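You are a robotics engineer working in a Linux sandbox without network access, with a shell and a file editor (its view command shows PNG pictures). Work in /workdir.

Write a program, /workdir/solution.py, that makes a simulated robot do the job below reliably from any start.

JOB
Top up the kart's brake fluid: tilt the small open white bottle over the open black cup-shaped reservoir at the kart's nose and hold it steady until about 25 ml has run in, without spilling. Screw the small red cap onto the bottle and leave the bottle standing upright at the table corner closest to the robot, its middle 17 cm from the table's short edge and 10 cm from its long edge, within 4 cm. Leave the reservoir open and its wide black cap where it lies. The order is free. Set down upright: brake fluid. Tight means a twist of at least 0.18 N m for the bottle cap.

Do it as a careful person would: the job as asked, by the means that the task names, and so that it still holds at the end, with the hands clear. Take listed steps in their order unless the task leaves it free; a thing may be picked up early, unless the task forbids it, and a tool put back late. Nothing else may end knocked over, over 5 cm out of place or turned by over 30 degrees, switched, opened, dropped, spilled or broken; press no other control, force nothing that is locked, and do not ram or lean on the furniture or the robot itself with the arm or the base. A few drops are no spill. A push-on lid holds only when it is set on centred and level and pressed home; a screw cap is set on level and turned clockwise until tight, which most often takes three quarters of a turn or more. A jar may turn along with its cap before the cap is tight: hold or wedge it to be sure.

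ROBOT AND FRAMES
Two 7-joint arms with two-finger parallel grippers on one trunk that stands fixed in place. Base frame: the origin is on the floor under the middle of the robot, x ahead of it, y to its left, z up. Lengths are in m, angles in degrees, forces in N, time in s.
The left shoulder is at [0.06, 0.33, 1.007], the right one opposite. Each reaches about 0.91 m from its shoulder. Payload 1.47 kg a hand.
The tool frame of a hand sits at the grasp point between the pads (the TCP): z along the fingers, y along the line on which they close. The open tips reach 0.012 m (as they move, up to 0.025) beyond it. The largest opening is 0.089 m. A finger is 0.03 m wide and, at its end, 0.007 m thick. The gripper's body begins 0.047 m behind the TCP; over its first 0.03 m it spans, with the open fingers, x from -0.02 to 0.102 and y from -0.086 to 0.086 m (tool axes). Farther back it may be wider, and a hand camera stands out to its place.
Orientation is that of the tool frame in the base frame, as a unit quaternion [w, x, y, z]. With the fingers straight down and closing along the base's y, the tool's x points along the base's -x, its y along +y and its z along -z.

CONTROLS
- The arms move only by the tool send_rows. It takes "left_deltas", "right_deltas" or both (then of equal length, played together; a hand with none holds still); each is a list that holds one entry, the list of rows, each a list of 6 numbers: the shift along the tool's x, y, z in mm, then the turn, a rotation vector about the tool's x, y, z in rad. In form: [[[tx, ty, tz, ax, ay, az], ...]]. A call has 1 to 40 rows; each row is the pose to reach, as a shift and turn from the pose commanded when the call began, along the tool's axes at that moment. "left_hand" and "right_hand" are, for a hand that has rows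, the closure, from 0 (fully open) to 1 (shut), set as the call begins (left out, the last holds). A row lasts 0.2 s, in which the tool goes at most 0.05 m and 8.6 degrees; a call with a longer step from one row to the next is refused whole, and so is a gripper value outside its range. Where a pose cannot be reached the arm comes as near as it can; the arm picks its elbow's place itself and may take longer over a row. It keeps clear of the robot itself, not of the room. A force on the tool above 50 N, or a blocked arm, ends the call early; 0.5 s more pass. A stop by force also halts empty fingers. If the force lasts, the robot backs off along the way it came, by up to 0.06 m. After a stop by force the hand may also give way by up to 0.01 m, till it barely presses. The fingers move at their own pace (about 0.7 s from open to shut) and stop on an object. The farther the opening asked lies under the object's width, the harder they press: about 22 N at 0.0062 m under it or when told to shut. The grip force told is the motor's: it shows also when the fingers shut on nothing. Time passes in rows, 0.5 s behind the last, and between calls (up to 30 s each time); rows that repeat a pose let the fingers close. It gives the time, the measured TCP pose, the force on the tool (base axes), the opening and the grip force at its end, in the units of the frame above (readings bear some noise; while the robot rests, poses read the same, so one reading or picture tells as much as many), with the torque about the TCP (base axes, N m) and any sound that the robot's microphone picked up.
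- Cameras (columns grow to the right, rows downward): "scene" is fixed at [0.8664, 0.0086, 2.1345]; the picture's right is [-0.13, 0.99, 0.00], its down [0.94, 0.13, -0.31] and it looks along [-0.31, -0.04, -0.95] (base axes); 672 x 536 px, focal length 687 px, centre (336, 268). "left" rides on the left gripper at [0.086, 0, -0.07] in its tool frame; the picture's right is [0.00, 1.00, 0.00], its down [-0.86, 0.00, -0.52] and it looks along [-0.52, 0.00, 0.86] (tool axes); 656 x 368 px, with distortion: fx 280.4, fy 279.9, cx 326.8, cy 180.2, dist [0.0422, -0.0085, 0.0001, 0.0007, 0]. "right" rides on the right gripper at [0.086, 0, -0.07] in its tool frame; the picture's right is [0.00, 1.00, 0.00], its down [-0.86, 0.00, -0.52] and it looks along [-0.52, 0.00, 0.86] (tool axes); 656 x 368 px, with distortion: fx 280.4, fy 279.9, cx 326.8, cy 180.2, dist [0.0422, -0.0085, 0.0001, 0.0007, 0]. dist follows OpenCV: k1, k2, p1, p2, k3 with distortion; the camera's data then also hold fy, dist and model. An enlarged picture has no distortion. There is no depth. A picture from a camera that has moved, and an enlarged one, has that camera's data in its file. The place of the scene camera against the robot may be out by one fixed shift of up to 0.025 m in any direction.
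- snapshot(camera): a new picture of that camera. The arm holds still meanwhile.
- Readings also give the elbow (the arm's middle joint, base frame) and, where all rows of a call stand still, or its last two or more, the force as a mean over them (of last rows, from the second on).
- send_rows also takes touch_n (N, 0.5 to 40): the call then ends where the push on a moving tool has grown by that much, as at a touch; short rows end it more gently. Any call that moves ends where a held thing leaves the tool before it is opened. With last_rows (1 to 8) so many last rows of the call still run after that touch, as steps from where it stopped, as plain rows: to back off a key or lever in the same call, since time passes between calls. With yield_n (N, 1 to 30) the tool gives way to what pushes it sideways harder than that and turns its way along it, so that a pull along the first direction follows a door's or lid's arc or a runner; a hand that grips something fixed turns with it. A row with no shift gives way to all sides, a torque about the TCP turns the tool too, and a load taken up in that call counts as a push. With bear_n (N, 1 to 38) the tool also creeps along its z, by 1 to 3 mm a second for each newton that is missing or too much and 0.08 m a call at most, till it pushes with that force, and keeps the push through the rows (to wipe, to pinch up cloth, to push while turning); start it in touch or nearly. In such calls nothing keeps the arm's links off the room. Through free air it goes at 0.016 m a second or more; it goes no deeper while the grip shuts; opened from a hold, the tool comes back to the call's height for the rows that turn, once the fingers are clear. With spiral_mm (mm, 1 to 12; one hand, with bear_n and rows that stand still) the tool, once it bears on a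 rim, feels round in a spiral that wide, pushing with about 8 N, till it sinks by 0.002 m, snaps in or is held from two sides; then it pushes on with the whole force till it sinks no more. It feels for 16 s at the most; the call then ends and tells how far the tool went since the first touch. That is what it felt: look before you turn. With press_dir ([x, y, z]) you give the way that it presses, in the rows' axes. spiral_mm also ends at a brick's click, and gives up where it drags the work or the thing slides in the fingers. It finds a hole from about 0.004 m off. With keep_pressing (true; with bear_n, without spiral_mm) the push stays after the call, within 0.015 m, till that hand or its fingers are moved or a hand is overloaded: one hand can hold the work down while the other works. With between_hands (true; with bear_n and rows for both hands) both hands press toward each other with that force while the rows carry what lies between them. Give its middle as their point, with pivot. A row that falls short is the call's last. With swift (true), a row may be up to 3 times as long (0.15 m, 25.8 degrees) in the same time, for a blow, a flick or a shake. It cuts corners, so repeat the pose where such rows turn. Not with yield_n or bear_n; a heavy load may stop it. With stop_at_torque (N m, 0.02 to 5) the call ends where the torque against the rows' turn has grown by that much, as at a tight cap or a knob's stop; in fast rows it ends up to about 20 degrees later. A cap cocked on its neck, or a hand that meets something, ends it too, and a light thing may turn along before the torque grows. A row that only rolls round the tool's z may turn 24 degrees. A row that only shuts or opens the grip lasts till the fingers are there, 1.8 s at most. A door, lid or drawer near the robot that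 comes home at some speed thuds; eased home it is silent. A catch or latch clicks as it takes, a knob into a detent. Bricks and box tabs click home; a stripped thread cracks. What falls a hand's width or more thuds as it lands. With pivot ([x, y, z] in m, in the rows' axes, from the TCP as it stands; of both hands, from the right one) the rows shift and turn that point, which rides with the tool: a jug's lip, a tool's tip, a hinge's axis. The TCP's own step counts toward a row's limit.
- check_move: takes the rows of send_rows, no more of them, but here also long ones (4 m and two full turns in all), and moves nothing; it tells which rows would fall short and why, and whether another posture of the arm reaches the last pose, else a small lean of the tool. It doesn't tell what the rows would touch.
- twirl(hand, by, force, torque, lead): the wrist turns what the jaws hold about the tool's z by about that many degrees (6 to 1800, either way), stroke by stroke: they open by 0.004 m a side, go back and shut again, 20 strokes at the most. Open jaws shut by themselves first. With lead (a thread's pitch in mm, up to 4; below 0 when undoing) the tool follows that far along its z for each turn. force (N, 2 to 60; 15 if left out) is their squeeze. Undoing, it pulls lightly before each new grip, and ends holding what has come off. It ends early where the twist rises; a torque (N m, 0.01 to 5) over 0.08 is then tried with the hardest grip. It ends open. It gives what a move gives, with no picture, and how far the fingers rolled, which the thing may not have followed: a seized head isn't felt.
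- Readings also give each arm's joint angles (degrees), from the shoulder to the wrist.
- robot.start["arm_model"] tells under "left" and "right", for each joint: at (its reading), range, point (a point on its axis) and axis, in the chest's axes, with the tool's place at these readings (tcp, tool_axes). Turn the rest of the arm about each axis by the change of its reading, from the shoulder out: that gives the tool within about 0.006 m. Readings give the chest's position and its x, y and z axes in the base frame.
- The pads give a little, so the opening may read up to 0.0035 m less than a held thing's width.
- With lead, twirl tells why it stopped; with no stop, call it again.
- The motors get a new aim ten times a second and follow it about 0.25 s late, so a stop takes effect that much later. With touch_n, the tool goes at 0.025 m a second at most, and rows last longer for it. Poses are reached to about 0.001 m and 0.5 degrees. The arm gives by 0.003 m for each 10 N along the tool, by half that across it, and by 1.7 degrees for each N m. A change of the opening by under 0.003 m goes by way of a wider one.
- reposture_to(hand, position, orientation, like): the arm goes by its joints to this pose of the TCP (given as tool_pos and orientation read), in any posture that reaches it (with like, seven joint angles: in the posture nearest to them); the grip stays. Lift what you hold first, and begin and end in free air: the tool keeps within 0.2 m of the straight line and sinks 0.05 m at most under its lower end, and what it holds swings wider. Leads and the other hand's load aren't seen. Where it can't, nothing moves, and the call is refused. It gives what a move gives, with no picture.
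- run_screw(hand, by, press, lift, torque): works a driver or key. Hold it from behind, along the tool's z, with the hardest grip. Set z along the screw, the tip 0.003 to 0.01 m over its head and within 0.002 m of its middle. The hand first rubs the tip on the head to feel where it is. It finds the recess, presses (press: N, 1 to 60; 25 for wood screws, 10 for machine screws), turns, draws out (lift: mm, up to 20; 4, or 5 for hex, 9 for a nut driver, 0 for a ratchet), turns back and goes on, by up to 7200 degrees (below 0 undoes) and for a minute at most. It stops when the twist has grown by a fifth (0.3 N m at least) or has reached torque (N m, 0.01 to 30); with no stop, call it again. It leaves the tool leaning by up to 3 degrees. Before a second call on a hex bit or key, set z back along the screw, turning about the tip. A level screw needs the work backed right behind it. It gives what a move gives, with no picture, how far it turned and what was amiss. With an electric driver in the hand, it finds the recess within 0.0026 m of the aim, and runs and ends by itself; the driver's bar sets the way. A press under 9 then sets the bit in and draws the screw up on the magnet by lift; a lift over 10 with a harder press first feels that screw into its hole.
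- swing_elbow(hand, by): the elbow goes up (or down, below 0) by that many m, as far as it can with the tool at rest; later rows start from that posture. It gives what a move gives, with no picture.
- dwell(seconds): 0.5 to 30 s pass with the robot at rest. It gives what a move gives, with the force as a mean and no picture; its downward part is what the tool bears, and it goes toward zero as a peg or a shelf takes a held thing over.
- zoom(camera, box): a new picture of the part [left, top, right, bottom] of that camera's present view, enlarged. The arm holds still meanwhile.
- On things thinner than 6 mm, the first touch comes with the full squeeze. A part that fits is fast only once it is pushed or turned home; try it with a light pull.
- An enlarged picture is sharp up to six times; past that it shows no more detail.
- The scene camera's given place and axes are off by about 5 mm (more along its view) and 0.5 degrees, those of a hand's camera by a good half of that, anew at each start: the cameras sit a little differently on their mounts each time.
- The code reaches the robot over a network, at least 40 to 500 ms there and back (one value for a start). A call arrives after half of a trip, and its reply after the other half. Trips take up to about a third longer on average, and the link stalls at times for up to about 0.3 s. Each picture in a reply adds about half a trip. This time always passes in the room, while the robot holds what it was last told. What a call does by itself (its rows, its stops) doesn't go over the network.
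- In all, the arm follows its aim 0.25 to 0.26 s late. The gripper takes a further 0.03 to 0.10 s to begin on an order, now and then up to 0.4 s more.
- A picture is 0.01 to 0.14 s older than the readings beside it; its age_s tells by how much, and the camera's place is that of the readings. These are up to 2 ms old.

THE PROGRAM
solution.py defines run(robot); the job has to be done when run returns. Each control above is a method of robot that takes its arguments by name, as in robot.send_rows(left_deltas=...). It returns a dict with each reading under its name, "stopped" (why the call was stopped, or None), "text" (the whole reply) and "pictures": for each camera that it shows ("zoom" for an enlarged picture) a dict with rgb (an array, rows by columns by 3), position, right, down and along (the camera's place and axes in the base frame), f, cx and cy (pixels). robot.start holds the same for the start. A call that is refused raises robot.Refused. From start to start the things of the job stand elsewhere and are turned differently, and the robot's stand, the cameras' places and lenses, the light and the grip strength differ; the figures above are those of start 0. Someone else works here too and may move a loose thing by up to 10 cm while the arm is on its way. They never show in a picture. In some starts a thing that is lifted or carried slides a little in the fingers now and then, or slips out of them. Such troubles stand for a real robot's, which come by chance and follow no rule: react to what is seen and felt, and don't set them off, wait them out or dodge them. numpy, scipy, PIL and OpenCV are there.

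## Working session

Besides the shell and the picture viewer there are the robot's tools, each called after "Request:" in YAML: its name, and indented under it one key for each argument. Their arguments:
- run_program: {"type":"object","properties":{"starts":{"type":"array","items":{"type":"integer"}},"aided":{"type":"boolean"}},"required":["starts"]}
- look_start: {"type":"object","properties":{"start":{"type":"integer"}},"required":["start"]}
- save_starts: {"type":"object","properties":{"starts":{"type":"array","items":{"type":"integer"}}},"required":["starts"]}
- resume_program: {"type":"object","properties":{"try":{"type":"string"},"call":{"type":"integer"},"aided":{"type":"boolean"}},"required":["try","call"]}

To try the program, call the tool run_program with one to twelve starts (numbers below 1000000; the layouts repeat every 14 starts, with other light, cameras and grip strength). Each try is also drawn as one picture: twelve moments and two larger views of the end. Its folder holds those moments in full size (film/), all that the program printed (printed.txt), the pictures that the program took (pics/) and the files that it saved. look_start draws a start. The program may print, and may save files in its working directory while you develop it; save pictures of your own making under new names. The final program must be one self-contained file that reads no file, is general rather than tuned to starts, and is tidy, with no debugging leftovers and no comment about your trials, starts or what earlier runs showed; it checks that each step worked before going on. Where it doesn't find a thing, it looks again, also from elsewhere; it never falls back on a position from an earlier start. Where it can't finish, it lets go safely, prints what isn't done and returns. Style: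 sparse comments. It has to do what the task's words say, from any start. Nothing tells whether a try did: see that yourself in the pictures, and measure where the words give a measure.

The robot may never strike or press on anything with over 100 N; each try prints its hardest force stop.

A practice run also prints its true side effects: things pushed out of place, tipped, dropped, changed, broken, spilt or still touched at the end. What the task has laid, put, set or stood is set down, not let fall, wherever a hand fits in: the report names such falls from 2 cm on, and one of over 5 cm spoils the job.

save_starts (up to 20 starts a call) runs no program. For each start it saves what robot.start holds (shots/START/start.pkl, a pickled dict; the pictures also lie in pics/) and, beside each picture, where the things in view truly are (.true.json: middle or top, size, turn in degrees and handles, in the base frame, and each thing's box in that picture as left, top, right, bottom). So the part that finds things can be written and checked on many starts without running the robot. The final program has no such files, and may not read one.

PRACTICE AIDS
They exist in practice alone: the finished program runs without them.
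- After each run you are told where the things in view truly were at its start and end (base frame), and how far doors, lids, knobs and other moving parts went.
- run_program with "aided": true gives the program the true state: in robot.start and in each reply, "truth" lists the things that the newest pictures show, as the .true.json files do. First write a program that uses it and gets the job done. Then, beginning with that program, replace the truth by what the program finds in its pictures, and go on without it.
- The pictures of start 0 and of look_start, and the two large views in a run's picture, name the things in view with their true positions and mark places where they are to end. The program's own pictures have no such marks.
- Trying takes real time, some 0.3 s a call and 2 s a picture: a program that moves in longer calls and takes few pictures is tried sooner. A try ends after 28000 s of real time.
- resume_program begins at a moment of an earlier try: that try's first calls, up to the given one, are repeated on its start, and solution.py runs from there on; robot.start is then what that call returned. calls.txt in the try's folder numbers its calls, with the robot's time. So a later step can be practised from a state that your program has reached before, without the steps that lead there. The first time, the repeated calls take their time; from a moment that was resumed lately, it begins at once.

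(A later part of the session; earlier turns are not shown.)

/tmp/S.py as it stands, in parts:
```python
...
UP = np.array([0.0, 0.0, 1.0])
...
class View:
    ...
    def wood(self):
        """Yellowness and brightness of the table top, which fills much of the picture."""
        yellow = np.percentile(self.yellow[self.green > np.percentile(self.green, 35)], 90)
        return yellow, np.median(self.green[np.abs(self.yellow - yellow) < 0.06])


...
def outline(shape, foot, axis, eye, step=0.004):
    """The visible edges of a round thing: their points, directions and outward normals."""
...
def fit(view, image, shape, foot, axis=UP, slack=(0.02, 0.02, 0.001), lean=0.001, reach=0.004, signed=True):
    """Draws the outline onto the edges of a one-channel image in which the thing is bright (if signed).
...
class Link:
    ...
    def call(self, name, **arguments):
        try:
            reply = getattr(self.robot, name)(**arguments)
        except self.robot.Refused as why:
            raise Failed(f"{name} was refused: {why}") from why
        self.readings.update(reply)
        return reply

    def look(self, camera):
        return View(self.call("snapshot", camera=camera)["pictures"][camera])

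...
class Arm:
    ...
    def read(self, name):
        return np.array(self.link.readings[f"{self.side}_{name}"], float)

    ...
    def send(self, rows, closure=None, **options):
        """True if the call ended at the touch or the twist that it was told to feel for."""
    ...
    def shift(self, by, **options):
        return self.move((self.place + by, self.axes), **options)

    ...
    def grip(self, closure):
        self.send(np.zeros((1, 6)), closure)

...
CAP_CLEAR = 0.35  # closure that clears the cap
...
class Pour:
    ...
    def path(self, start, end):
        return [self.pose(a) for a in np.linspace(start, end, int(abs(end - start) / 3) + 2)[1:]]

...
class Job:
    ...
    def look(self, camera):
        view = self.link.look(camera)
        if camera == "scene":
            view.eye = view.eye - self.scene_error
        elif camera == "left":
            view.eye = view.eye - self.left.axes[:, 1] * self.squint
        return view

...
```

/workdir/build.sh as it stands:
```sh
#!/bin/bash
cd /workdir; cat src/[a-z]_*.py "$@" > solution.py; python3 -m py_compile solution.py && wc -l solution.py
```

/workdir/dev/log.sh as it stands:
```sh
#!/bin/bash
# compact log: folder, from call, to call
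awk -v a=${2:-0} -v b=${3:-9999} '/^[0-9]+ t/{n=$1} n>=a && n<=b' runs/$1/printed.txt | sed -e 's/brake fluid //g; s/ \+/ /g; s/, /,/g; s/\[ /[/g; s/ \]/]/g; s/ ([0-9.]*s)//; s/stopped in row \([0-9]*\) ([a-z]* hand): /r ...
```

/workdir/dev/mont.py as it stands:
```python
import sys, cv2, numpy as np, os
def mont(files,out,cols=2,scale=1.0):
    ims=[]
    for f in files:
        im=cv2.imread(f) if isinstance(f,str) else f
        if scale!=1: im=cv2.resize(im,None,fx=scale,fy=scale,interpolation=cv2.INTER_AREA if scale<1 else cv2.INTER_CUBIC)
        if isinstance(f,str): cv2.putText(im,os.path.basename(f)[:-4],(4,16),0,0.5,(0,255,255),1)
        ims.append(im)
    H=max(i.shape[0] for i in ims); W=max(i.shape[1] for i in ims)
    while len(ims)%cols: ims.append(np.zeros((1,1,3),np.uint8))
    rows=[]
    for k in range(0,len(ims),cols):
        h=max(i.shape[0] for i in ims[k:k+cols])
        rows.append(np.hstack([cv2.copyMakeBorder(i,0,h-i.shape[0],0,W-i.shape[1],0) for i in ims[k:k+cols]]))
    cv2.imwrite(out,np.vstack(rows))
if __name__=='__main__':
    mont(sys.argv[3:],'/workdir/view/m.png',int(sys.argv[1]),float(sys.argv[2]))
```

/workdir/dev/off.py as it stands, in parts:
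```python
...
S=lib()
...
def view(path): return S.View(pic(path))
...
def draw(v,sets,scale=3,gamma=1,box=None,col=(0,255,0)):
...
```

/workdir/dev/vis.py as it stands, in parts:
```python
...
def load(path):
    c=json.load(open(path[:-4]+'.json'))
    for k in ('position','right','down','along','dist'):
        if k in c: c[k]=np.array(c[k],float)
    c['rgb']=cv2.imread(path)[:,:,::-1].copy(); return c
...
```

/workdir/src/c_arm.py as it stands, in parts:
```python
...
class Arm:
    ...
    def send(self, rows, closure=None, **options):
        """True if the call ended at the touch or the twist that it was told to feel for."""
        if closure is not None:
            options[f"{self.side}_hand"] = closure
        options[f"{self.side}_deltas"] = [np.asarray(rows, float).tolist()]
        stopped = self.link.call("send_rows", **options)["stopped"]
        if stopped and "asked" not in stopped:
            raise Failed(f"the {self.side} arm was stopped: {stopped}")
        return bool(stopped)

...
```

```bash
cd /workdir && W=190 dev/log.sh 015_start2 100 160 | sed 's/snap left //; s/ op0.*//'; dev/log.sh 015_start2 0 12
```

```text
100 t140.4 check_bottle TRUE bottle [0.442,-0.229,0.98] y-28.0 t0; le cap [0.42,-0.299,1.18] y-85.0 t0
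 check_bottle -> [0.4389 -0.2276 1.0385] held [-0.0525 0.0003 0.0047] [0.9961 -0.0028 -0.0886] q0.90
101 t140.4 check_bottle TRUE bottle [0.442,-0.229,0.98] y-28.0 t0; le cap [0.42,-0.299,1.18] y-85.0 t0
 check_bottle -> [0.439 -0.2274 1.0385] held [-0.0525 0.0001 0.0047] [0.996 -0.0027 -0.0888] q0.91
102 t142.7 seat_cap send R [0.4406,-0.2262,1.078] q[11,-17,4,116,1,80,-134] F[0.2,-0.4,-0.1] T[0.02,-0.01,0.0]
103 t142.7 seat_cap TRUE bottle [0.442,-0.229,0.98] y-28.0 t0; le cap [0.442,-0.227,1.058] y-87.0 t0
 see_cap -> foot [0.4393 -0.225 1.0479] axis [-0.0132 0.0061] q1.00
104 t146.5 seat_cap send R [0.4387,-0.2281,1.078] q[0,-17,13,116,4,81,-46] F[-0.5,-0.4,-0.1] T[0.01,-0.02,0.01]
105 t150.1 seat_cap send R [0.4382,-0.2281,1.0776] q[-14,-19,24,116,8,81,40] F[0.3,-0.4,0.2] T[-0.03,0.0,-0.01]
106 t150.1 seat_cap TRUE bottle [0.442,-0.229,0.98] y-28.0 t0; le cap [0.437,-0.227,1.058] y92.0 t0
 see_cap -> foot [0.4343 -0.2252 1.0479] axis [-0.0175 0.0091] q0.98
107 t151.1 seat_cap send R [0.4431,-0.2297,1.0709] q[-14,-18,24,116,7,80,40] F[0.4,-0.5,-0.3] T[-0.02,0.01,-0.01]
108 t151.1 seat_cap TRUE bottle [0.442,-0.229,0.98] y-28.0 t0; le cap [0.442,-0.229,1.051] y92.0 t0
 check_bottle -> [0.4378 -0.2269 1.0385] held [-0.0524 -0.0002 0.0062] [0.9938 0.0022 -0.1112] q0.53
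 see_cap -> foot [0.4391 -0.227 1.0412] axis [-0.0328 0.0173] q1.00
109 t152.7 seat_cap send R [0.4431,-0.2304,1.0713] q[-14,-16,24,114,8,82,40] F[0.7,0.8,0.2] T[0.0,0.03,-0.01]
110 t152.7 seat_cap TRUE bottle [0.442,-0.229,0.98] y-28.0 t0; le cap [0.441,-0.23,1.051] y92.0 t2
 check_bottle -> [0.4383 -0.2265 1.0384] held [-0.0524 0.0009 0.0064] [0.9937 -0.0126 -0.111] q0.57
 see_cap -> foot [0.4382 -0.2274 1.042] axis [-0.012 0.0141] q0.98
111 t154.7 seat_cap send R [0.4434,-0.2291,1.0699] q[-14,-16,24,115,8,82,40] F[0.3,-0.7,-0.3] T[-0.03,0.0,-0.01]
112 t154.7 seat_cap TRUE bottle [0.442,-0.229,0.98] y-28.0 t0; le cap [0.442,-0.228,1.05] y92.0 t2
 check_bottle -> [0.4382 -0.2263 1.0385] held [-0.0523 0.001 0.0068] [0.9931 -0.014 -0.1167] q0.53
 see_cap -> foot [0.4382 -0.226 1.0411] axis [-0.0144 0.0149] q0.99
113 t156.8 seat_cap send R [0.4437,-0.2283,1.0691] q[-14,-16,24,115,8,82,40] F[-0.3,0.1,0.0] T[0.0,0.01,-0.01]
114 t157.6 seat_cap send R [0.4435,-0.2294,1.0701] q[-14,-16,24,114,8,82,40] F[0.0,-0.2,0.5] T[0.0,0.0,0.0]
115 t158.4 seat_cap send R [0.445,-0.2308,1.0694] q[-14,-16,24,114,8,82,40] F[0.3,0.0,-0.5] T[0.0,0.01,-0.01]
116 t158.4 seat_cap TRUE bottle [0.442,-0.229,0.98] y-28.0 t0; le cap [0.443,-0.23,1.05] y92.0 t2
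 check_bottle -> [0.438 -0.2271 1.0384] held [-0.0525 -0.0003 0.006] [0.9941 0.0044 -0.1082] q0.51
 see_cap -> foot [0.4398 -0.2276 1.0404] axis [-0.0186 0.0179] q0.98
117 t160.1 seat_cap send R [0.4438,-0.2305,1.0705] q[-14,-16,24,114,8,82,40] F[-0.6,0.1,-0.5] T[-0.01,-0.01,0.0]
118 t160.1 seat_cap TRUE bottle [0.442,-0.229,0.98] y-28.0 t0; le cap [0.442,-0.229,1.051] y92.0 t2
 check_bottle -> [0.4383 -0.2265 1.0385] held [-0.0523 0.0007 0.0063] [0.9938 -0.0103 -0.1108] q0.55
 see_cap -> foot [0.4389 -0.2275 1.0418] axis [-0.0272 0.0288] q1.00
119 t161.8 seat_cap send R [0.4453,-0.2315,1.0711] q[-14,-15,23,113,9,83,39] F[-0.1,0.3,-0.6] T[0.02,-0.04,-0.01]
120 t161.8 seat_cap TRUE bottle [0.442,-0.229,0.98] y-28.0 t0; le cap [0.443,-0.23,1.051] y92.0 t4
 check_bottle -> [0.4391 -0.2275 1.0385] held [-0.0525 -0.0001 0.0047] [0.9962 -0.0003 -0.087] q0.58
 see_cap -> foot [0.4401 -0.2279 1.0417] axis [-0.0079 -0.0071] q0.98
121 t163.5 seat_cap send R [0.4453,-0.2327,1.0709] q[-14,-15,23,114,9,83,39] F[0.1,-0.5,0.1] T[0.03,0.01,-0.01]
122 t163.5 seat_cap TRUE bottle [0.442,-0.229,0.98] y-28.0 t0; le cap [0.443,-0.231,1.051] y92.0 t4
 check_bottle -> [0.439 -0.2274 1.0386] held [-0.0524 0. 0.0046] [0.9961 -0.001 -0.0879] q0.60
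 see_cap -> foot [0.4395 -0.2289 1.0418] axis [-0.0129 0.0029] q0.98
123 t166.0 seat_cap send R [0.4456,-0.2318,1.0676] q[-14,-15,23,114,9,83,39] F[0.2,-0.6,1.0] T[-0.05,0.0,-0.02]
124 t166.8 seat_cap send R [0.4449,-0.2332,1.0711] q[-14,-15,22,114,9,83,38] F[0.3,-0.1,0.3] T[0.02,0.01,0.0]
125 t167.6 seat_cap send R [0.4431,-0.2303,1.0699] q[-14,-15,23,114,9,83,39] F[0.5,-0.4,0.5] T[0.02,0.03,-0.04]
126 t167.6 seat_cap TRUE bottle [0.442,-0.229,0.98] y-28.0 t0; le cap [0.441,-0.229,1.05] y92.0 t4
 check_bottle -> [0.4383 -0.2266 1.0384] held [-0.0524 0.0008 0.0065] [0.9936 -0.01 -0.1129] q0.57
 see_cap -> foot [0.4375 -0.2263 1.0413] axis [-0.0087 -0.0025] q0.96
127 t169.7 seat_cap send R [0.4436,-0.2293,1.0709] q[-14,-15,23,114,9,83,39] F[0.7,0.1,-1.0] T[-0.02,0.02,0.0]
128 t169.7 seat_cap TRUE bottle [0.442,-0.229,0.98] y-28.0 t0; le cap [0.441,-0.228,1.051] y92.0 t4
 check_bottle -> [0.4382 -0.2265 1.0385] held [-0.0523 0.0007 0.0063] [0.9938 -0.0088 -0.111] q0.52
 see_cap -> foot [0.4379 -0.2254 1.0421] axis [-0.012 -0.0074] q1.00
129 t171.3 seat_cap send R [0.4422,-0.2302,1.0698] q[-14,-15,23,114,9,83,39] F[-0.2,-0.9,-0.3] T[-0.01,0.03,-0.03]
130 t171.3 seat_cap TRUE bottle [0.442,-0.229,0.98] y-28.0 t0; le cap [0.44,-0.229,1.05] y92.0 t4
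 check_bottle -> [0.4381 -0.226 1.0385] held [-0.0522 0.0011 0.007] [0.9927 -0.0155 -0.12] q0.52
 see_cap -> foot [0.4366 -0.2263 1.0412] axis [-0.0051 -0.008] q1.00
131 t172.9 seat_cap send R [0.4425,-0.2293,1.07] q[-14,-15,23,114,9,83,39] F[-0.1,-0.6,0.1] T[-0.01,0.03,0.0]
132 t172.9 seat_cap TRUE bottle [0.442,-0.229,0.98] y-28.0 t0; le cap [0.44,-0.227,1.05] y92.0 t4
 check_bottle -> [0.4378 -0.2256 1.0385] held [-0.0522 0.0013 0.0073] [0.9918 -0.0198 -0.1259] q0.52
 see_cap -> foot [0.4368 -0.225 1.0413] axis [-0.0038 -0.0112] q1.00
133 t174.9 seat_cap send R [0.4428,-0.2294,1.0698] q[-14,-15,23,114,9,83,39] F[-0.2,-0.5,0.5] T[0.0,0.0,-0.01]
134 t175.8 seat_cap send R [0.4418,-0.2291,1.0697] q[-14,-16,23,114,9,83,39] F[0.1,-0.2,-0.3] T[-0.02,0.0,0.0]
135 t176.6 seat_cap send R [0.4454,-0.2312,1.0699] q[-14,-15,23,114,9,83,39] F[0.1,-0.5,-0.1] T[-0.01,-0.03,0.01]
136 t176.6 seat_cap TRUE bottle [0.442,-0.229,0.98] y-28.0 t0; le cap [0.443,-0.229,1.05] y92.0 t4
 check_bottle -> [0.438 -0.2269 1.0385] held [-0.0524 -0.0001 0.0061] [0.9941 0.0003 -0.1088] q0.54
 see_cap -> foot [0.44 -0.2272 1.041] axis [-0.0108 -0.006] q1.00
137 t178.2 seat_cap send R [0.4462,-0.2323,1.0708] q[-14,-15,22,113,9,83,39] F[0.2,0.2,0.5] T[0.01,0.01,0.01]
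138 t178.2 seat_cap TRUE bottle [0.442,-0.229,0.98] y-28.0 t0; le cap [0.444,-0.231,1.051] y92.0 t4
 check_bottle -> [0.4391 -0.2274 1.0385] held [-0.0525 0. 0.0047] [0.9962 -0.0016 -0.0874] q0.62
 see_cap -> foot [0.4406 -0.2287 1.0421] axis [-0.0176 -0.0021] q1.00
139 t179.8 seat_cap send R [0.447,-0.2338,1.0698] q[-14,-14,22,113,9,83,38] F[-0.7,-0.4,-0.4] T[0.02,-0.01,0.01]
140 t179.8 seat_cap TRUE bottle [0.442,-0.229,0.98] y-28.0 t0; le cap [0.445,-0.232,1.05] y92.0 t4
 check_bottle -> [0.4391 -0.2274 1.0385] held [-0.0525 0.0002 0.0046] [0.9962 -0.0032 -0.0872] q0.59
 see_cap -> foot [0.4414 -0.2298 1.0411] axis [-0.02 0.0047] q0.98
141 t181.4 seat_cap send R [0.4471,-0.2327,1.0707] q[-14,-14,22,113,9,83,39] F[-0.3,0.3,-0.2] T[0.04,0.01,0.0]
142 t181.4 seat_cap TRUE bottle [0.442,-0.229,0.98] y-28.0 t0; le cap [0.445,-0.231,1.051] y92.0 t4
 check_bottle -> [0.4391 -0.2275 1.0385] held [-0.0525 0.0001 0.0046] [0.9962 -0.0022 -0.0873] q0.59
 see_cap -> foot [0.4415 -0.2287 1.0422] axis [-0.0225 0.0036] q0.96
143 t184.0 seat_cap send R [0.4477,-0.2327,1.0682] q[-14,-14,22,114,9,83,39] F[0.7,0.2,0.4] T[-0.03,-0.03,0.02]
144 t184.8 seat_cap send R [0.4474,-0.2326,1.0705] q[-14,-14,22,113,9,83,39] F[0.0,0.0,-0.9] T[-0.01,0.02,-0.01]
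145 t185.6 seat_cap send R [0.4413,-0.2296,1.0698] q[-14,-16,23,114,9,83,39] F[0.4,-0.2,0.4] T[-0.02,-0.03,-0.04]
146 t185.6 seat_cap TRUE bottle [0.442,-0.229,0.98] y-28.0 t0; le cap [0.439,-0.228,1.05] y92.0 t4
 check_bottle -> [0.4369 -0.2262 1.0385] held [-0.0519 -0.0003 0.0089] [0.9896 0.0008 -0.1435] q0.50
 see_cap -> foot [0.4357 -0.2255 1.0414] axis [-0.012 -0.0016] q1.00
147 t187.2 seat_cap send R [0.4406,-0.2284,1.0698] q[-13,-16,23,114,9,83,39] F[1.0,-0.8,0.8] T[-0.01,-0.03,0.0]
148 t187.2 seat_cap TRUE bottle [0.442,-0.229,0.98] y-28.0 t0; le cap [0.438,-0.227,1.05] y92.0 t4
 check_bottle -> [0.4369 -0.2252 1.0385] held [-0.0519 0.0009 0.0083] [0.9895 -0.0156 -0.1437] q0.49
 see_cap -> foot [0.4349 -0.2244 1.0413] axis [-0.0065 -0.0088] q0.99
149 t189.1 seat_cap send R [0.4407,-0.2284,1.0699] q[-13,-16,23,114,9,83,39] F[0.7,0.1,-0.2] T[-0.02,-0.01,0.02]
150 t189.1 seat_cap TRUE bottle [0.442,-0.229,0.98] y-28.0 t0; le cap [0.438,-0.227,1.05] y92.0 t4
 check_bottle -> [0.4366 -0.2251 1.0385] held [-0.052 0.001 0.0085] [0.989 -0.0159 -0.1471] q0.47
 see_cap -> foot [0.435 -0.2244 1.0412] axis [-0.002 -0.0115] q0.99
151 t190.9 seat_cap send R [0.4394,-0.2271,1.0709] q[-13,-16,23,114,9,83,39] F[0.0,-0.6,-0.5] T[0.01,0.04,0.02]
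152 t190.9 seat_cap TRUE bottle [0.442,-0.229,0.98] y-28.0 t0; le cap [0.437,-0.225,1.051] y92.0 t4
 check_bottle -> [0.437 -0.2241 1.0385] held [-0.0519 0.002 0.0084] [0.9885 -0.0332 -0.1477] q0.47
 see_cap -> foot [0.4336 -0.223 1.0423] axis [-0.0017 -0.0127] q0.98
153 t193.0 seat_cap send R [0.4396,-0.2272,1.0699] q[-13,-16,23,114,9,83,39] F[-0.1,-0.2,0.8] T[0.01,0.0,0.05]
154 t193.8 seat_cap send R [0.4386,-0.2272,1.0706] q[-13,-16,23,114,9,83,39] F[-0.5,-0.3,0.3] T[0.0,0.0,-0.01]
close_bottle: the cap does not go over the neck
155 t195.0 clear_right send R [0.439,-0.2277,1.1055] q[-13,-15,22,108,9,89,40] F[-0.1,-0.5,-0.1] T[-0.03,0.0,0.01]
156 t196.0 clear_right send R [0.4355,-0.2413,1.1097] q[-14,-16,21,108,9,90,38] F[0.6,0.5,0.1] T[0.02,-0.01,-0.03]
157 t198.0 clear_right repo R [0.4319,-0.2583,1.1417] q[-6,-16,13,104,5,94,-23] F[-0.3,0.0,-0.5] T[-0.01,0.0,0.03]
158 t200.0 clear_right repo R [0.4264,-0.2773,1.1721] q[2,-17,4,100,2,98,-83] F[0.8,-0.3,-0.4] T[-0.01,0.02,0.01]
159 t202.0 clear_right repo R [0.4194,-0.2999,1.1998] q[10,-17,-4,96,-1,102,-144] F[-1.1,-0.6,-0.3] T[0.04,-0.03,0.01]
160 t203.3 set_down send L [0.439,-0.2275,0.9711] q[13,36,58,119,-146,67,133] F[-0.1,0.5,-0.3] T[-0.02,-0.01,-0.02]
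1 t2.3 survey repo R [0.3624,-0.3208,1.2441] q[-51,-37,17,104,35,108,73] F[-0.5,-0.3,-0.4] T[-0.03,0.01,-0.04] op0.089/0.2
2 t4.7 survey repo R [0.3934,-0.3272,1.2789] q[-42,-35,5,110,50,100,-5] F[0.2,-0.2,0.8] T[-0.01,-0.03,-0.02] op0.089/0.1
3 t7.0 survey repo R [0.42,-0.3604,1.3196] q[-37,-32,-5,115,66,94,-84] F[-0.8,-0.5,0.4] T[0.01,-0.03,0.0] op0.089/0.1
4 t9.2 survey repo L [0.3832,0.3457,1.2781] q[66,-56,-19,114,-48,97,-56] F[-0.2,-0.6,0.1] T[-0.02,-0.01,0.0] op0.0887/0.0
5 t13.6 survey repo L [0.4088,0.3385,1.3248] q[-72,-52,23,104,-134,-59,113] F[0.3,-1.2,0.2] T[0.02,0.03,0.0] op0.0887/0.1
6 t18.8 survey repo L [0.4404,0.2996,1.2601] q[58,-28,-8,136,86,-74,-73] F[0.3,1.1,0.6] T[0.01,0.01,-0.02] op0.0887/0.0
survey: the left arm is not in the posture it needs
7 t20.0 clear_right send R [0.42,-0.3601,1.32] q[-37,-32,-5,115,66,94,-84] F[0.1,0.3,-1.3] T[-0.03,0.0,0.0] op0.0583/0.0
8 t20.8 clear_right send R [0.4199,-0.3601,1.3201] q[-37,-32,-5,115,67,94,-84] F[-0.3,-0.2,0.1] T[-0.02,0.02,-0.01] op0.0583/0.1
9 t24.2 clear_left send L [0.4399,0.3001,1.2593] q[58,-28,-8,136,86,-73,-73] F[0.4,-0.1,-0.5] T[-0.02,0.0,0.03] op0.0887/0.2
10 t25.0 survey repo R [0.4199,-0.3599,1.32] q[-37,-32,-5,115,67,94,-84] F[-0.1,-0.2,-0.2] T[0.01,-0.02,-0.03] op0.0583/0.0
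11 t26.9 survey repo L [0.45,0.1722,1.4131] q[41,-37,-3,139,32,-37,-20] F[0.0,0.4,0.0] T[-0.01,-0.03,0.0] op0.0887/0.0
12 t28.8 survey repo L [0.4237,0.1059,1.3204] q[26,-47,1,144,-24,-1,33] F[0.1,0.2,-0.6] T[0.01,0.01,0.06] op0.0887/0.1
```

```bash
cd /workdir && cat > dev/db.py <<'E'
from off import *
import re,os
def records(run):
    """(picture path, who, camera, truth dict, following lines)"""
    d=f'/workdir/runs/{run}'
    files=sorted((f for f in glob.glob(d+'/pics/*.png') if not os.path.basename(f).startswith('000')),key=lambda f:int(os.path.basename(f).split('_')[0]))
    L=open(d+'/printed.txt').read().split('\n'); out=[]; k=0; last={}
    for i,l in enumerate(L):
        m=re.match(r'(\d+) t[\d.]+ (\w*) (send|repo)\w* ([LR]) (\[.*?\])',l)
        if m: last[m[4]]=np.array(json.loads(m[5]))
        m=re.match(r'(\d+) t[\d.]+ (\w*) (snap|zoom)\w* (\w+)',l)
        if not m: continue
        T={}
        for n,c,y,t in re.findall(r'(bottle|le cap) (\[.*?\]) y(\S+) t(\d+)',l): T['B' if n=='bottle' else 'K']=(np.array(json.loads(c)),float(y),int(t))
        nxt=[]
        for l2 in L[i+1:]:
            if not l2.startswith('  '): break
            nxt.append(l2.strip())
        out.append(dict(run=run,call=int(m[1]),who=m[2],kind=m[3],cam=m[4],file=files[k],T=T,next=nxt,last=dict(last))); k+=1
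    return out
E
cd dev; python3 - <<'E'
from db import *
R=[r for r in records('015_start11') if r['cam']=='left' and r['next'] and 'find_bottle' in r['next'][0]]
for r in R: print(r['call'],r['file'][-12:],r['T']['B'][0],r['next'][0][:100])
bad=[r for r in R if 'None' in r['next'][0]]
ims=[]
for r in bad[:2]:
    v=view(r['file']); foot=r['T']['B'][0]-[0,0,0.06]
    print(v.wood(), S.fit(v,v.white,S.BOTTLE,foot))
    ims.append(draw(v,[S.outline(S.BOTTLE,foot,S.UP,v.eye)[0]],1))
    w=v.white; ims.append(cv2.cvtColor(np.clip((w-2.5)*100,0,255).astype(np.uint8),cv2.COLOR_GRAY2BGR))
mont(ims,'/workdir/view/m.png',2)
E
```

```text
17 022_left.png [ 0.451 -0.01   0.98 ] find_bottle -> foot [ 0.4485 -0.0081  0.9178] axis [-0.0001 -0.0001] q0.81  (0.2s)
19 024_left.png [ 0.451 -0.01   0.98 ] find_bottle -> foot [ 0.4509 -0.0089  0.9191] axis [-0.     -0.0002] q0.67  (0.4s)
21 026_left.png [ 0.451 -0.01   0.98 ] find_bottle -> None  (0.3s)
31 039_left.png [ 0.451 -0.01   0.98 ] find_bottle -> foot [ 0.4486 -0.0079  0.9178] axis [-0.0001 -0.0001] q0.81  (0.4s)
33 041_left.png [ 0.451 -0.01   0.98 ] find_bottle -> foot [ 0.4507 -0.0088  0.9188] axis [-0.     -0.0001] q0.66  (0.5s)
35 044_left.png [ 0.451 -0.01   0.98 ] find_bottle -> foot [ 0.4528 -0.0102  0.9137] axis [-0.0002 -0.    ] q0.87  (0.5s)
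109 131_left.png [ 0.471 -0.185  0.98 ] find_bottle -> foot [ 0.4685 -0.1826  0.9181] axis [-0.0001 -0.0001] q0.79  (0.2s)
111 134_left.png [ 0.471 -0.185  0.98 ] find_bottle -> foot [ 0.4715 -0.1848  0.9139] axis [-0.0002 -0.0002] q0.74  (0.3s)
113 136_left.png [ 0.471 -0.185  0.98 ] find_bottle -> None  (0.3s)
142 168_left.png [ 0.471 -0.185  0.98 ] find_bottle -> foot [ 0.468  -0.1822  0.9182] axis [-0.0001 -0.0001] q0.77  (0.2s)
144 170_left.png [ 0.471 -0.185  0.98 ] find_bottle -> foot [ 0.4717 -0.1851  0.9139] axis [-0.0002 -0.0002] q0.74  (0.2s)
146 172_left.png [ 0.471 -0.185  0.98 ] find_bottle -> None  (0.3s)
175 205_left.png [ 0.471 -0.185  0.98 ] find_bottle -> foot [ 0.4685 -0.1826  0.9182] axis [-0.0001 -0.0001] q0.79  (0.2s)
177 207_left.png [ 0.471 -0.185  0.98 ] find_bottle -> foot [ 0.4716 -0.1849  0.9137] axis [-0.0002 -0.0002] q0.74  (0.4s)
179 209_left.png [ 0.471 -0.185  0.98 ] find_bottle -> None  (0.4s)
208 241_left.png [ 0.471 -0.185  0.98 ] find_bottle -> foot [ 0.4686 -0.1828  0.9181] axis [-0.0001 -0.0001] q0.78  (0.3s)
210 243_left.png [ 0.471 -0.185  0.98 ] find_bottle -> foot [ 0.4715 -0.185   0.9137] axis [-0.0002 -0.0002] q0.75  (0.4s)
212 245_left.png [ 0.471 -0.185  0.98 ] find_bottle -> None  (0.3s)
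241 276_left.png [ 0.471 -0.185  0.98 ] find_bottle -> foot [ 0.4684 -0.1824  0.9183] axis [-0.0001 -0.0001] q0.78  (0.2s)
243 278_left.png [ 0.471 -0.185  0.98 ] find_bottle -> foot [ 0.4716 -0.1847  0.9138] axis [-0.0002 -0.0002] q0.74  (0.3s)
245 280_left.png [ 0.471 -0.185  0.98 ] find_bottle -> None  (0.3s)
(np.float32(0.46274787), np.float32(5.1569743)) Fit(foot=array([ 0.4536, -0.0105,  0.9171]), axis=array([-0., -0.,  1.]), quality=0.3845361665323182)
(np.float32(0.4757551), np.float32(5.1667647)) Fit(foot=array([ 0.4734, -0.1861,  0.9195]), axis=array([-0.0001, -0.0001,  1.    ]), quality=0.35622998066913986)
```

View /workdir/view/m.png

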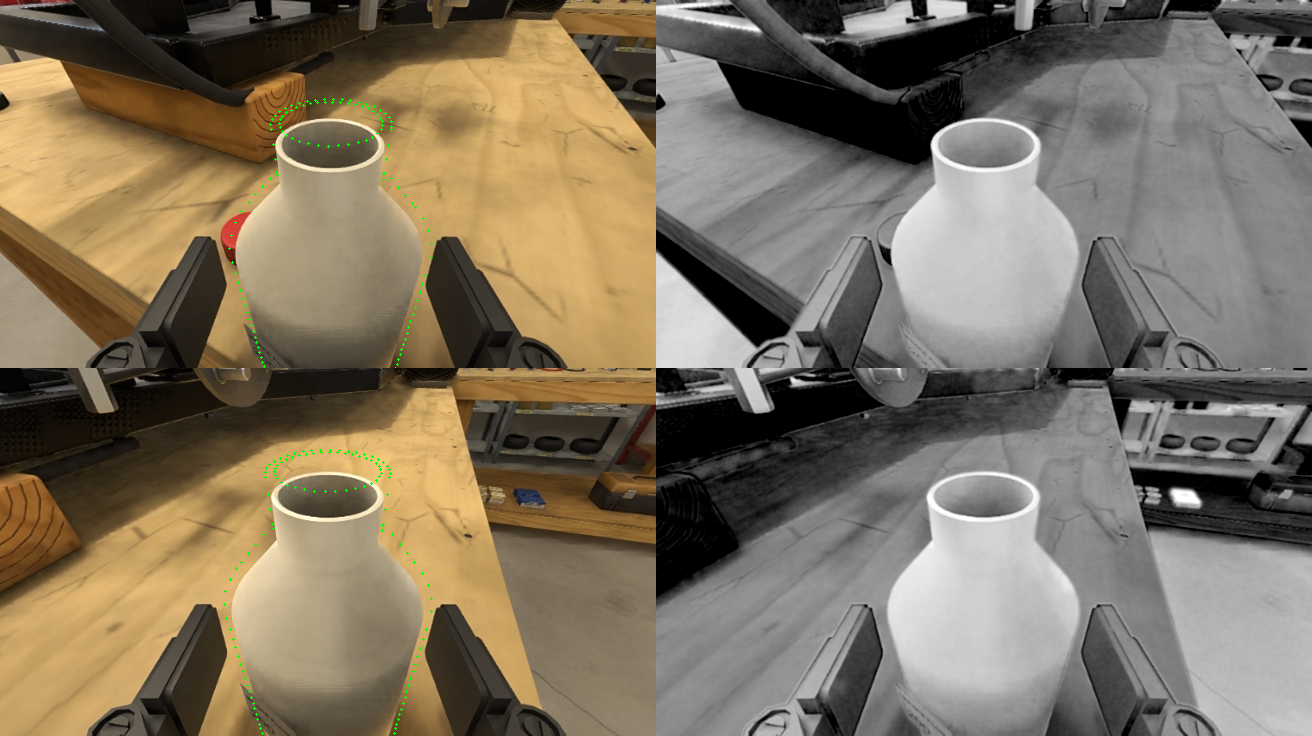

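```bash
cd /workdir && cat > dev/mkres.py <<'E'
"""python3 dev/mkres.py START body.py : builds a solution that resumes with body(job)"""
import sys,pickle,subprocess,numpy as np
s=pickle.load(open(f'/workdir/shots/{sys.argv[1]}/start.pkl','rb'))
def plain(x):
    if isinstance(x,dict): return {k:plain(v) for k,v in x.items()}
    return np.asarray(x).tolist()
open('/tmp/res.py','w').write(f'''

_MODEL = {plain(s['arm_model'])!r}
def run(robot):
    robot.start.setdefault("arm_model", _MODEL); robot.start.setdefault("chest position", {plain(s['chest position'])!r})
    if "left_tool_pos" not in robot.start or "right_tool_pos" not in robot.start:
        robot.start.update(robot.dwell(seconds=0.5))
    body(Job(robot))
'''+open(sys.argv[2]).read())
subprocess.run(['/workdir/build.sh','dev/trace.py','/tmp/res.py'])
E
cat > dev/r1.py <<'E'
def body(job):
    r = job.right
    r.send(np.zeros((1, 6)), bear_n=8, spiral_mm=4)
    job.look("left")
    r.grip(CAP_CLEAR)
    job.look("left")
    r.shift(UP * 0.05)
    job.look("left")
    p0 = r.place; R = r.axes; cmd = np.zeros(3)
    for d in [(1,0,0)]*4 + [(-1,0,0)]*4 + [(0,1,0)]*4 + [(0,-1,0)]*4 + [(0,0,0)]*2 + [(0,0,1)]*3 + [(0,0,-1)]*3 + [(0.3,0,0)]*4:
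        r.send([np.r_[d, 0, 0, 0]]); cmd += d
        print("  CMD", cmd, "err", ((r.place - p0) @ R * 1000 - cmd).round(1))
    job.link.call("dwell", seconds=2)
    print("  CMD", cmd, "err", ((r.place - p0) @ R * 1000 - cmd).round(1))
E
python3 dev/mkres.py 2 dev/r1.py; sed -n 111,115p runs/015_start2/calls.txt
```

```text
1099 solution.py
111 154.7 s send_rows
112 154.8 s snapshot
113 156.8 s send_rows
114 157.6 s send_rows
115 158.4 s send_rows
```

Request:
resume_program:
  try: "015_start2"
  call: 113
  aided: true

```text
start 2: the program crashed; ended at 158 s after 1 calls; force stops 0; side effects: fluid bottle is still touched; fluid bottle/cap is still touched; picture: runs/016_start2/film.png
truly, at the start (base frame, m): brake fluid bottle middle [0.543, -0.141, 0.98], turned -16.0 degrees; brake fluid reservoir middle [0.595, 0.12, 1.152], turned -45.0 degrees; build table front strip top [0.615, -0.403, 0.92], turned -45.0 degrees; near front hub middle [0.673, -0.258, 1.09], turned to -0.0 degrees (shut 0.0, open 360.0); near front spindle middle [0.691, -0.192, 1.076], turned to -0.0 degrees (shut -27.0, open 27.0); near tie rod middle [0.665, -0.086, 1.074], turned to -0.0 degrees (shut -20.0, open 20.0)
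truly, at the end (base frame, m): brake fluid bottle middle [0.442, -0.23, 0.98], turned -29.0 degrees; brake fluid reservoir middle [0.595, 0.12, 1.152], turned -45.0 degrees; build table front strip top [0.615, -0.403, 0.92], turned -45.0 degrees; bottle cap middle [0.442, -0.23, 1.037], turned 93.0 degrees; near front hub middle [0.673, -0.258, 1.09], turned to -0.0 degrees (shut 0.0, open 360.0); near front spindle middle [0.691, -0.192, 1.076], turned to -0.0 degrees (shut -27.0, open 27.0); near tie rod middle [0.665, -0.086, 1.074], turned to -0.0 degrees (shut -20.0, open 20.0); brake pedal middle [0.751, -0.037, 1.12], turned to -0.0 degrees (shut 0.0, open 14.0)
truly, parts that move: near front hub turns from 0 (shut) to 360 (open) degrees: -0 at the start, -0 to -0 on the way, -0 at the end; near front spindle turns from -27 (shut) to 27 (open) degrees: -0 at the start, -0 to -0 on the way, -0 at the end; near tie rod turns from -20 (shut) to 20 (open) degrees: -0 at the start, -0 to -0 on the way, -0 at the end; brake pedal turns from 0 (shut) to 14 (open) degrees: -0 at the start, -0 to -0 on the way, -0 at the end; throttle pedal turns from 0 (shut) to 14 (open) degrees: -0 at the start, -0 to -0 on the way, -0 at the end; far tie rod turns from -20 (shut) to 20 (open) degrees: -0 at the start, -0 to -0 on the way, -0 at the end
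1 t157.7  send R [0.4437, -0.2311, 1.0562] q[-14, -16, 24, 117, 8, 80, 40] F[-0.2, 0.5, -0.2] T[-0.03, -0.03, 0.03] op0.0347/24.0 STOP[stopped in row 1 (right hand): it sank and bears again, or is held from two sides; the commanded pose is now t] TEXT['the right tool went since the first touch: [-0.0005, -0.0024, -0.0124]']
Traceback (most recent call last):
  File "solution.py", line 1085, in run
    body(Job(robot))
    ~~~~^^^^^^^^^^^^
  File "solution.py", line 1088, in body
    r.send(np.zeros((1, 6)), bear_n=8, spiral_mm=4)
    ~~~~~~^^^^^^^^^^^^^^^^^^^^^^^^^^^^^^^^^^^^^^^^^
  File "solution.py", line 444, in send
    raise Failed(f"the {self.side} arm was stopped: {stopped}")
<run_path>.Failed: the right arm was stopped: stopped in row 1 (right hand): it sank and bears again, or is held from two sides; the commanded pose is now the measured one
```

```bash
cd /workdir && python3 - <<'E'
p='src/c_arm.py'; s=open(p).read()
s=s.replace('''        if stopped and "asked" not in stopped:''','''        if stopped and not {"touch_n", "stop_at_torque", "spiral_mm"} & set(options):''')
s=s.replace('''"""True if the call ended at the touch or the twist that it was told to feel for."""''','''"""True if the call ended at what it was told to feel for."""''')
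open(p,'w').write(s)
E
python3 dev/mkres.py 2 dev/r1.py
```

```text
1099 solution.py
```

Request:
resume_program:
  try: "015_start2"
  call: 113
  aided: true

```text
start 2: the program ran to its end; ended at 186 s after 35 calls; force stops 0; side effects: fluid bottle is still touched; picture: runs/017_start2/film.png
truly, at the start (base frame, m): brake fluid bottle middle [0.543, -0.141, 0.98], turned -16.0 degrees; brake fluid reservoir middle [0.595, 0.12, 1.152], turned -45.0 degrees; build table front strip top [0.615, -0.403, 0.92], turned -45.0 degrees; near front hub middle [0.673, -0.258, 1.09], turned to -0.0 degrees (shut 0.0, open 360.0); near front spindle middle [0.691, -0.192, 1.076], turned to -0.0 degrees (shut -27.0, open 27.0); near tie rod middle [0.665, -0.086, 1.074], turned to -0.0 degrees (shut -20.0, open 20.0)
truly, at the end (base frame, m): brake fluid bottle middle [0.442, -0.23, 0.98], turned -29.0 degrees; brake fluid reservoir middle [0.595, 0.12, 1.152], turned -45.0 degrees; build table front strip top [0.615, -0.403, 0.92], turned -45.0 degrees; bottle cap middle [0.442, -0.23, 1.037], turned 93.0 degrees; near front hub middle [0.673, -0.258, 1.09], turned to -0.0 degrees (shut 0.0, open 360.0); near front spindle middle [0.691, -0.192, 1.076], turned to -0.0 degrees (shut -27.0, open 27.0); near tie rod middle [0.665, -0.086, 1.074], turned to -0.0 degrees (shut -20.0, open 20.0); brake pedal middle [0.751, -0.037, 1.12], turned to -0.0 degrees (shut 0.0, open 14.0)
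truly, parts that move: near front hub turns from 0 (shut) to 360 (open) degrees: -0 at the start, -0 to -0 on the way, -0 at the end; near front spindle turns from -27 (shut) to 27 (open) degrees: -0 at the start, -0 to -0 on the way, -0 at the end; near tie rod turns from -20 (shut) to 20 (open) degrees: -0 at the start, -0 to -0 on the way, -0 at the end; brake pedal turns from 0 (shut) to 14 (open) degrees: -0 at the start, -0 to -0 on the way, -0 at the end
-14, -16, 23, 109, 7, 88, 40] F[-0.5, 0.0, -0.2] T[-0.01, 0.01, -0.01] op0.0575/0.0
  CMD [0. 2. 0.] err [-0.1  1.2 -0.1]
21 t172.9  send R [0.4435, -0.2324, 1.1063] q[-14, -16, 23, 108, 7, 88, 40] F[0.4, 0.1, 0.0] T[-0.01, 0.01, 0.0] op0.0575/0.1
  CMD [0. 1. 0.] err [ 0.2  0.6 -0.2]
22 t173.7  send R [0.4436, -0.2312, 1.1064] q[-14, -16, 23, 108, 7, 88, 40] F[-0.4, -0.6, 0.0] T[0.01, 0.0, 0.02] op0.0579/0.0
  CMD [0. 0. 0.] err [-0.4  0.6 -0.3]
23 t174.5  send R [0.4436, -0.2314, 1.1064] q[-14, -16, 23, 108, 7, 88, 40] F[-0.2, 0.5, -0.3] T[0.0, -0.02, 0.0] op0.0579/0.1
  CMD [0. 0. 0.] err [-0.3  0.7 -0.3]
24 t175.3  send R [0.4436, -0.2314, 1.1064] q[-14, -16, 23, 108, 7, 88, 40] F[-0.2, 0.5, 0.5] T[0.01, -0.03, 0.0] op0.0579/0.0
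  CMD [0. 0. 0.] err [-0.3  0.7 -0.3]
25 t176.2  send R [0.4434, -0.2313, 1.1054] q[-14, -16, 23, 108, 7, 88, 40] F[0.2, -0.6, 0.1] T[0.0, -0.03, 0.02] op0.0576/0.1
  CMD [0. 0. 1.] err [-0.4  0.8 -0.3]
26 t177.0  send R [0.4438, -0.2316, 1.1044] q[-14, -16, 23, 109, 7, 88, 40] F[0.7, 0.0, -0.5] T[0.01, -0.03, 0.04] op0.0576/0.1
  CMD [0. 0. 2.] err [ 0.1  0.8 -0.3]
27 t177.8  send R [0.4447, -0.2307, 1.1034] q[-14, -15, 23, 109, 7, 87, 40] F[1.4, -0.9, -0.1] T[0.01, 0.0, -0.01] op0.0576/0.1
  CMD [0. 0. 3.] err [ 0.4 -0.4 -0.3]
28 t178.6  send R [0.4448, -0.2312, 1.1049] q[-14, -15, 23, 108, 7, 88, 40] F[0.7, 0.4, 0.4] T[0.02, 0.0, -0.01] op0.058/0.0
  CMD [0. 0. 2.] err [ 0.7 -0.1 -0.8]
29 t179.4  send R [0.4445, -0.231, 1.1058] q[-14, -15, 23, 108, 7, 88, 40] F[-0.5, 0.1, 0.3] T[0.02, -0.02, 0.0] op0.058/0.2
  CMD [0. 0. 1.] err [ 0.3 -0.1 -0.7]
30 t180.2  send R [0.4434, -0.2317, 1.1071] q[-14, -16, 23, 108, 7, 88, 40] F[-0.7, -0.3, -0.1] T[0.01, 0.03, 0.01] op0.058/0.0
  CMD [0. 0. 0.] err [-0.3  1.1 -1. ]
31 t181.1  send R [0.444, -0.2313, 1.1059] q[-14, -15, 23, 108, 7, 88, 40] F[-0.8, 0.2, 0.0] T[0.0, -0.04, -0.05] op0.0577/0.1
  CMD [0.3 0.  0. ] err [-0.3  0.4  0.2]
32 t181.9  send R [0.4441, -0.2313, 1.107] q[-14, -15, 23, 108, 7, 88, 40] F[-0.1, 0.1, 0.6] T[0.02, 0.02, -0.03] op0.0581/0.1
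  CMD [0.6 0.  0. ] err [-0.5  0.4 -0.9]
33 t182.8  send R [0.4441, -0.2313, 1.1068] q[-14, -15, 23, 108, 7, 88, 40] F[-0.2, -0.9, -0.6] T[0.01, 0.01, 0.01] op0.0581/0.0
  CMD [0.9 0.  0. ] err [-0.8  0.4 -0.7]
34 t183.6  send R [0.445, -0.2318, 1.1068] q[-14, -15, 23, 108, 7, 88, 40] F[1.0, 0.4, -0.4] T[0.0, -0.02, 0.0] op0.0581/0.1
  CMD [1.2 0.  0. ] err [-0.1  0.3 -0.7]
35 t186.2  dwel 
  CMD [1.2 0.  0. ] err [-0.1  0.3 -0.7]
```

```bash
cd /workdir && d=$(ls -d runs/*start2 | tail -1); grep -E "CMD|TRUE" $d/printed.txt | cut -c1-150
```

```text
2 t157.7  snap left TRUE bottle [0.442, -0.23, 0.98] y-29.0 t0; le cap [0.442, -0.23, 1.037] y93.0 t0
4 t159.1  snap left TRUE bottle [0.442, -0.23, 0.98] y-29.0 t0; le cap [0.442, -0.23, 1.037] y93.0 t0
6 t160.5  snap left TRUE bottle [0.442, -0.23, 0.98] y-29.0 t0; le cap [0.442, -0.23, 1.037] y93.0 t0
  CMD [1. 0. 0.] err [-0.  -0.4  0.1]
  CMD [2. 0. 0.] err [0.2 0.1 0. ]
  CMD [3. 0. 0.] err [-0.5  0.9 -0.5]
  CMD [4. 0. 0.] err [-0.3  0.8 -0.2]
  CMD [3. 0. 0.] err [-0.8  0.1 -0.5]
  CMD [2. 0. 0.] err [-0.7  0.4  0.7]
  CMD [1. 0. 0.] err [-0.  -0.5  0.1]
  CMD [0. 0. 0.] err [-0.1 -0.1 -0.3]
  CMD [0. 1. 0.] err [ 0.4 -0.2 -0. ]
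  CMD [0. 2. 0.] err [-0.1  0.2 -0.1]
  CMD [0. 3. 0.] err [-0.1  0.1 -0.1]
  CMD [0. 4. 0.] err [-0.5  0.5  0.2]
  CMD [0. 3. 0.] err [-0.2  0.1 -0.3]
  CMD [0. 2. 0.] err [-0.1  1.2 -0.1]
  CMD [0. 1. 0.] err [ 0.2  0.6 -0.2]
  CMD [0. 0. 0.] err [-0.4  0.6 -0.3]
  CMD [0. 0. 0.] err [-0.3  0.7 -0.3]
  CMD [0. 0. 0.] err [-0.3  0.7 -0.3]
  CMD [0. 0. 1.] err [-0.4  0.8 -0.3]
  CMD [0. 0. 2.] err [ 0.1  0.8 -0.3]
  CMD [0. 0. 3.] err [ 0.4 -0.4 -0.3]
  CMD [0. 0. 2.] err [ 0.7 -0.1 -0.8]
  CMD [0. 0. 1.] err [ 0.3 -0.1 -0.7]
  CMD [0. 0. 0.] err [-0.3  1.1 -1. ]
  CMD [0.3 0.  0. ] err [-0.3  0.4  0.2]
  CMD [0.6 0.  0. ] err [-0.5  0.4 -0.9]
  CMD [0.9 0.  0. ] err [-0.8  0.4 -0.7]
  CMD [1.2 0.  0. ] err [-0.1  0.3 -0.7]
  CMD [1.2 0.  0. ] err [-0.1  0.3 -0.7]
```

```bash
cd /workdir && ls runs && grep -n "spiral_mm\|def settle\|def take_posture" src/*.py && grep -n "squint\|neck_error" src/d_job.py
```

```text
002_start9
003_start0
004_start0
005_start0
006_start0
007_start0
008_start0
009_start0
010_start0
014_start1
014_start11
014_start9
015_start1
015_start11
015_start2
015_start9
016_start2
017_start2
src/c_arm.py:112:        if stopped and not {"touch_n", "stop_at_torque", "spiral_mm"} & set(options):
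src/c_arm.py:132:    def settle(self, p, R):
src/c_arm.py:146:    def take_posture(self, p, R, like):
78:        self.squint = 0.0  # how far aside the left camera sees what the fingers centre
83:        self.neck_error = None  # the left camera's error against the right hand, known once the cap is on
99:            view.eye = view.eye - self.left.axes[:, 1] * self.squint
185:        self.squint += aside
420:                self.neck_error = error - at_height(cap.foot + self.right.place - hover - neck, 0)
428:        spot = at_height(self.check_bottle() - self.neck_error, TABLE_Z + BOTTLE_HEIGHT - CAP_SINK + CAP_GRIP)
466:        if self.neck_error is None:
469:        if self.neck_error is None:
490:        if self.neck_error is not None or not self.right.holds(CAP_WIDTH):
```

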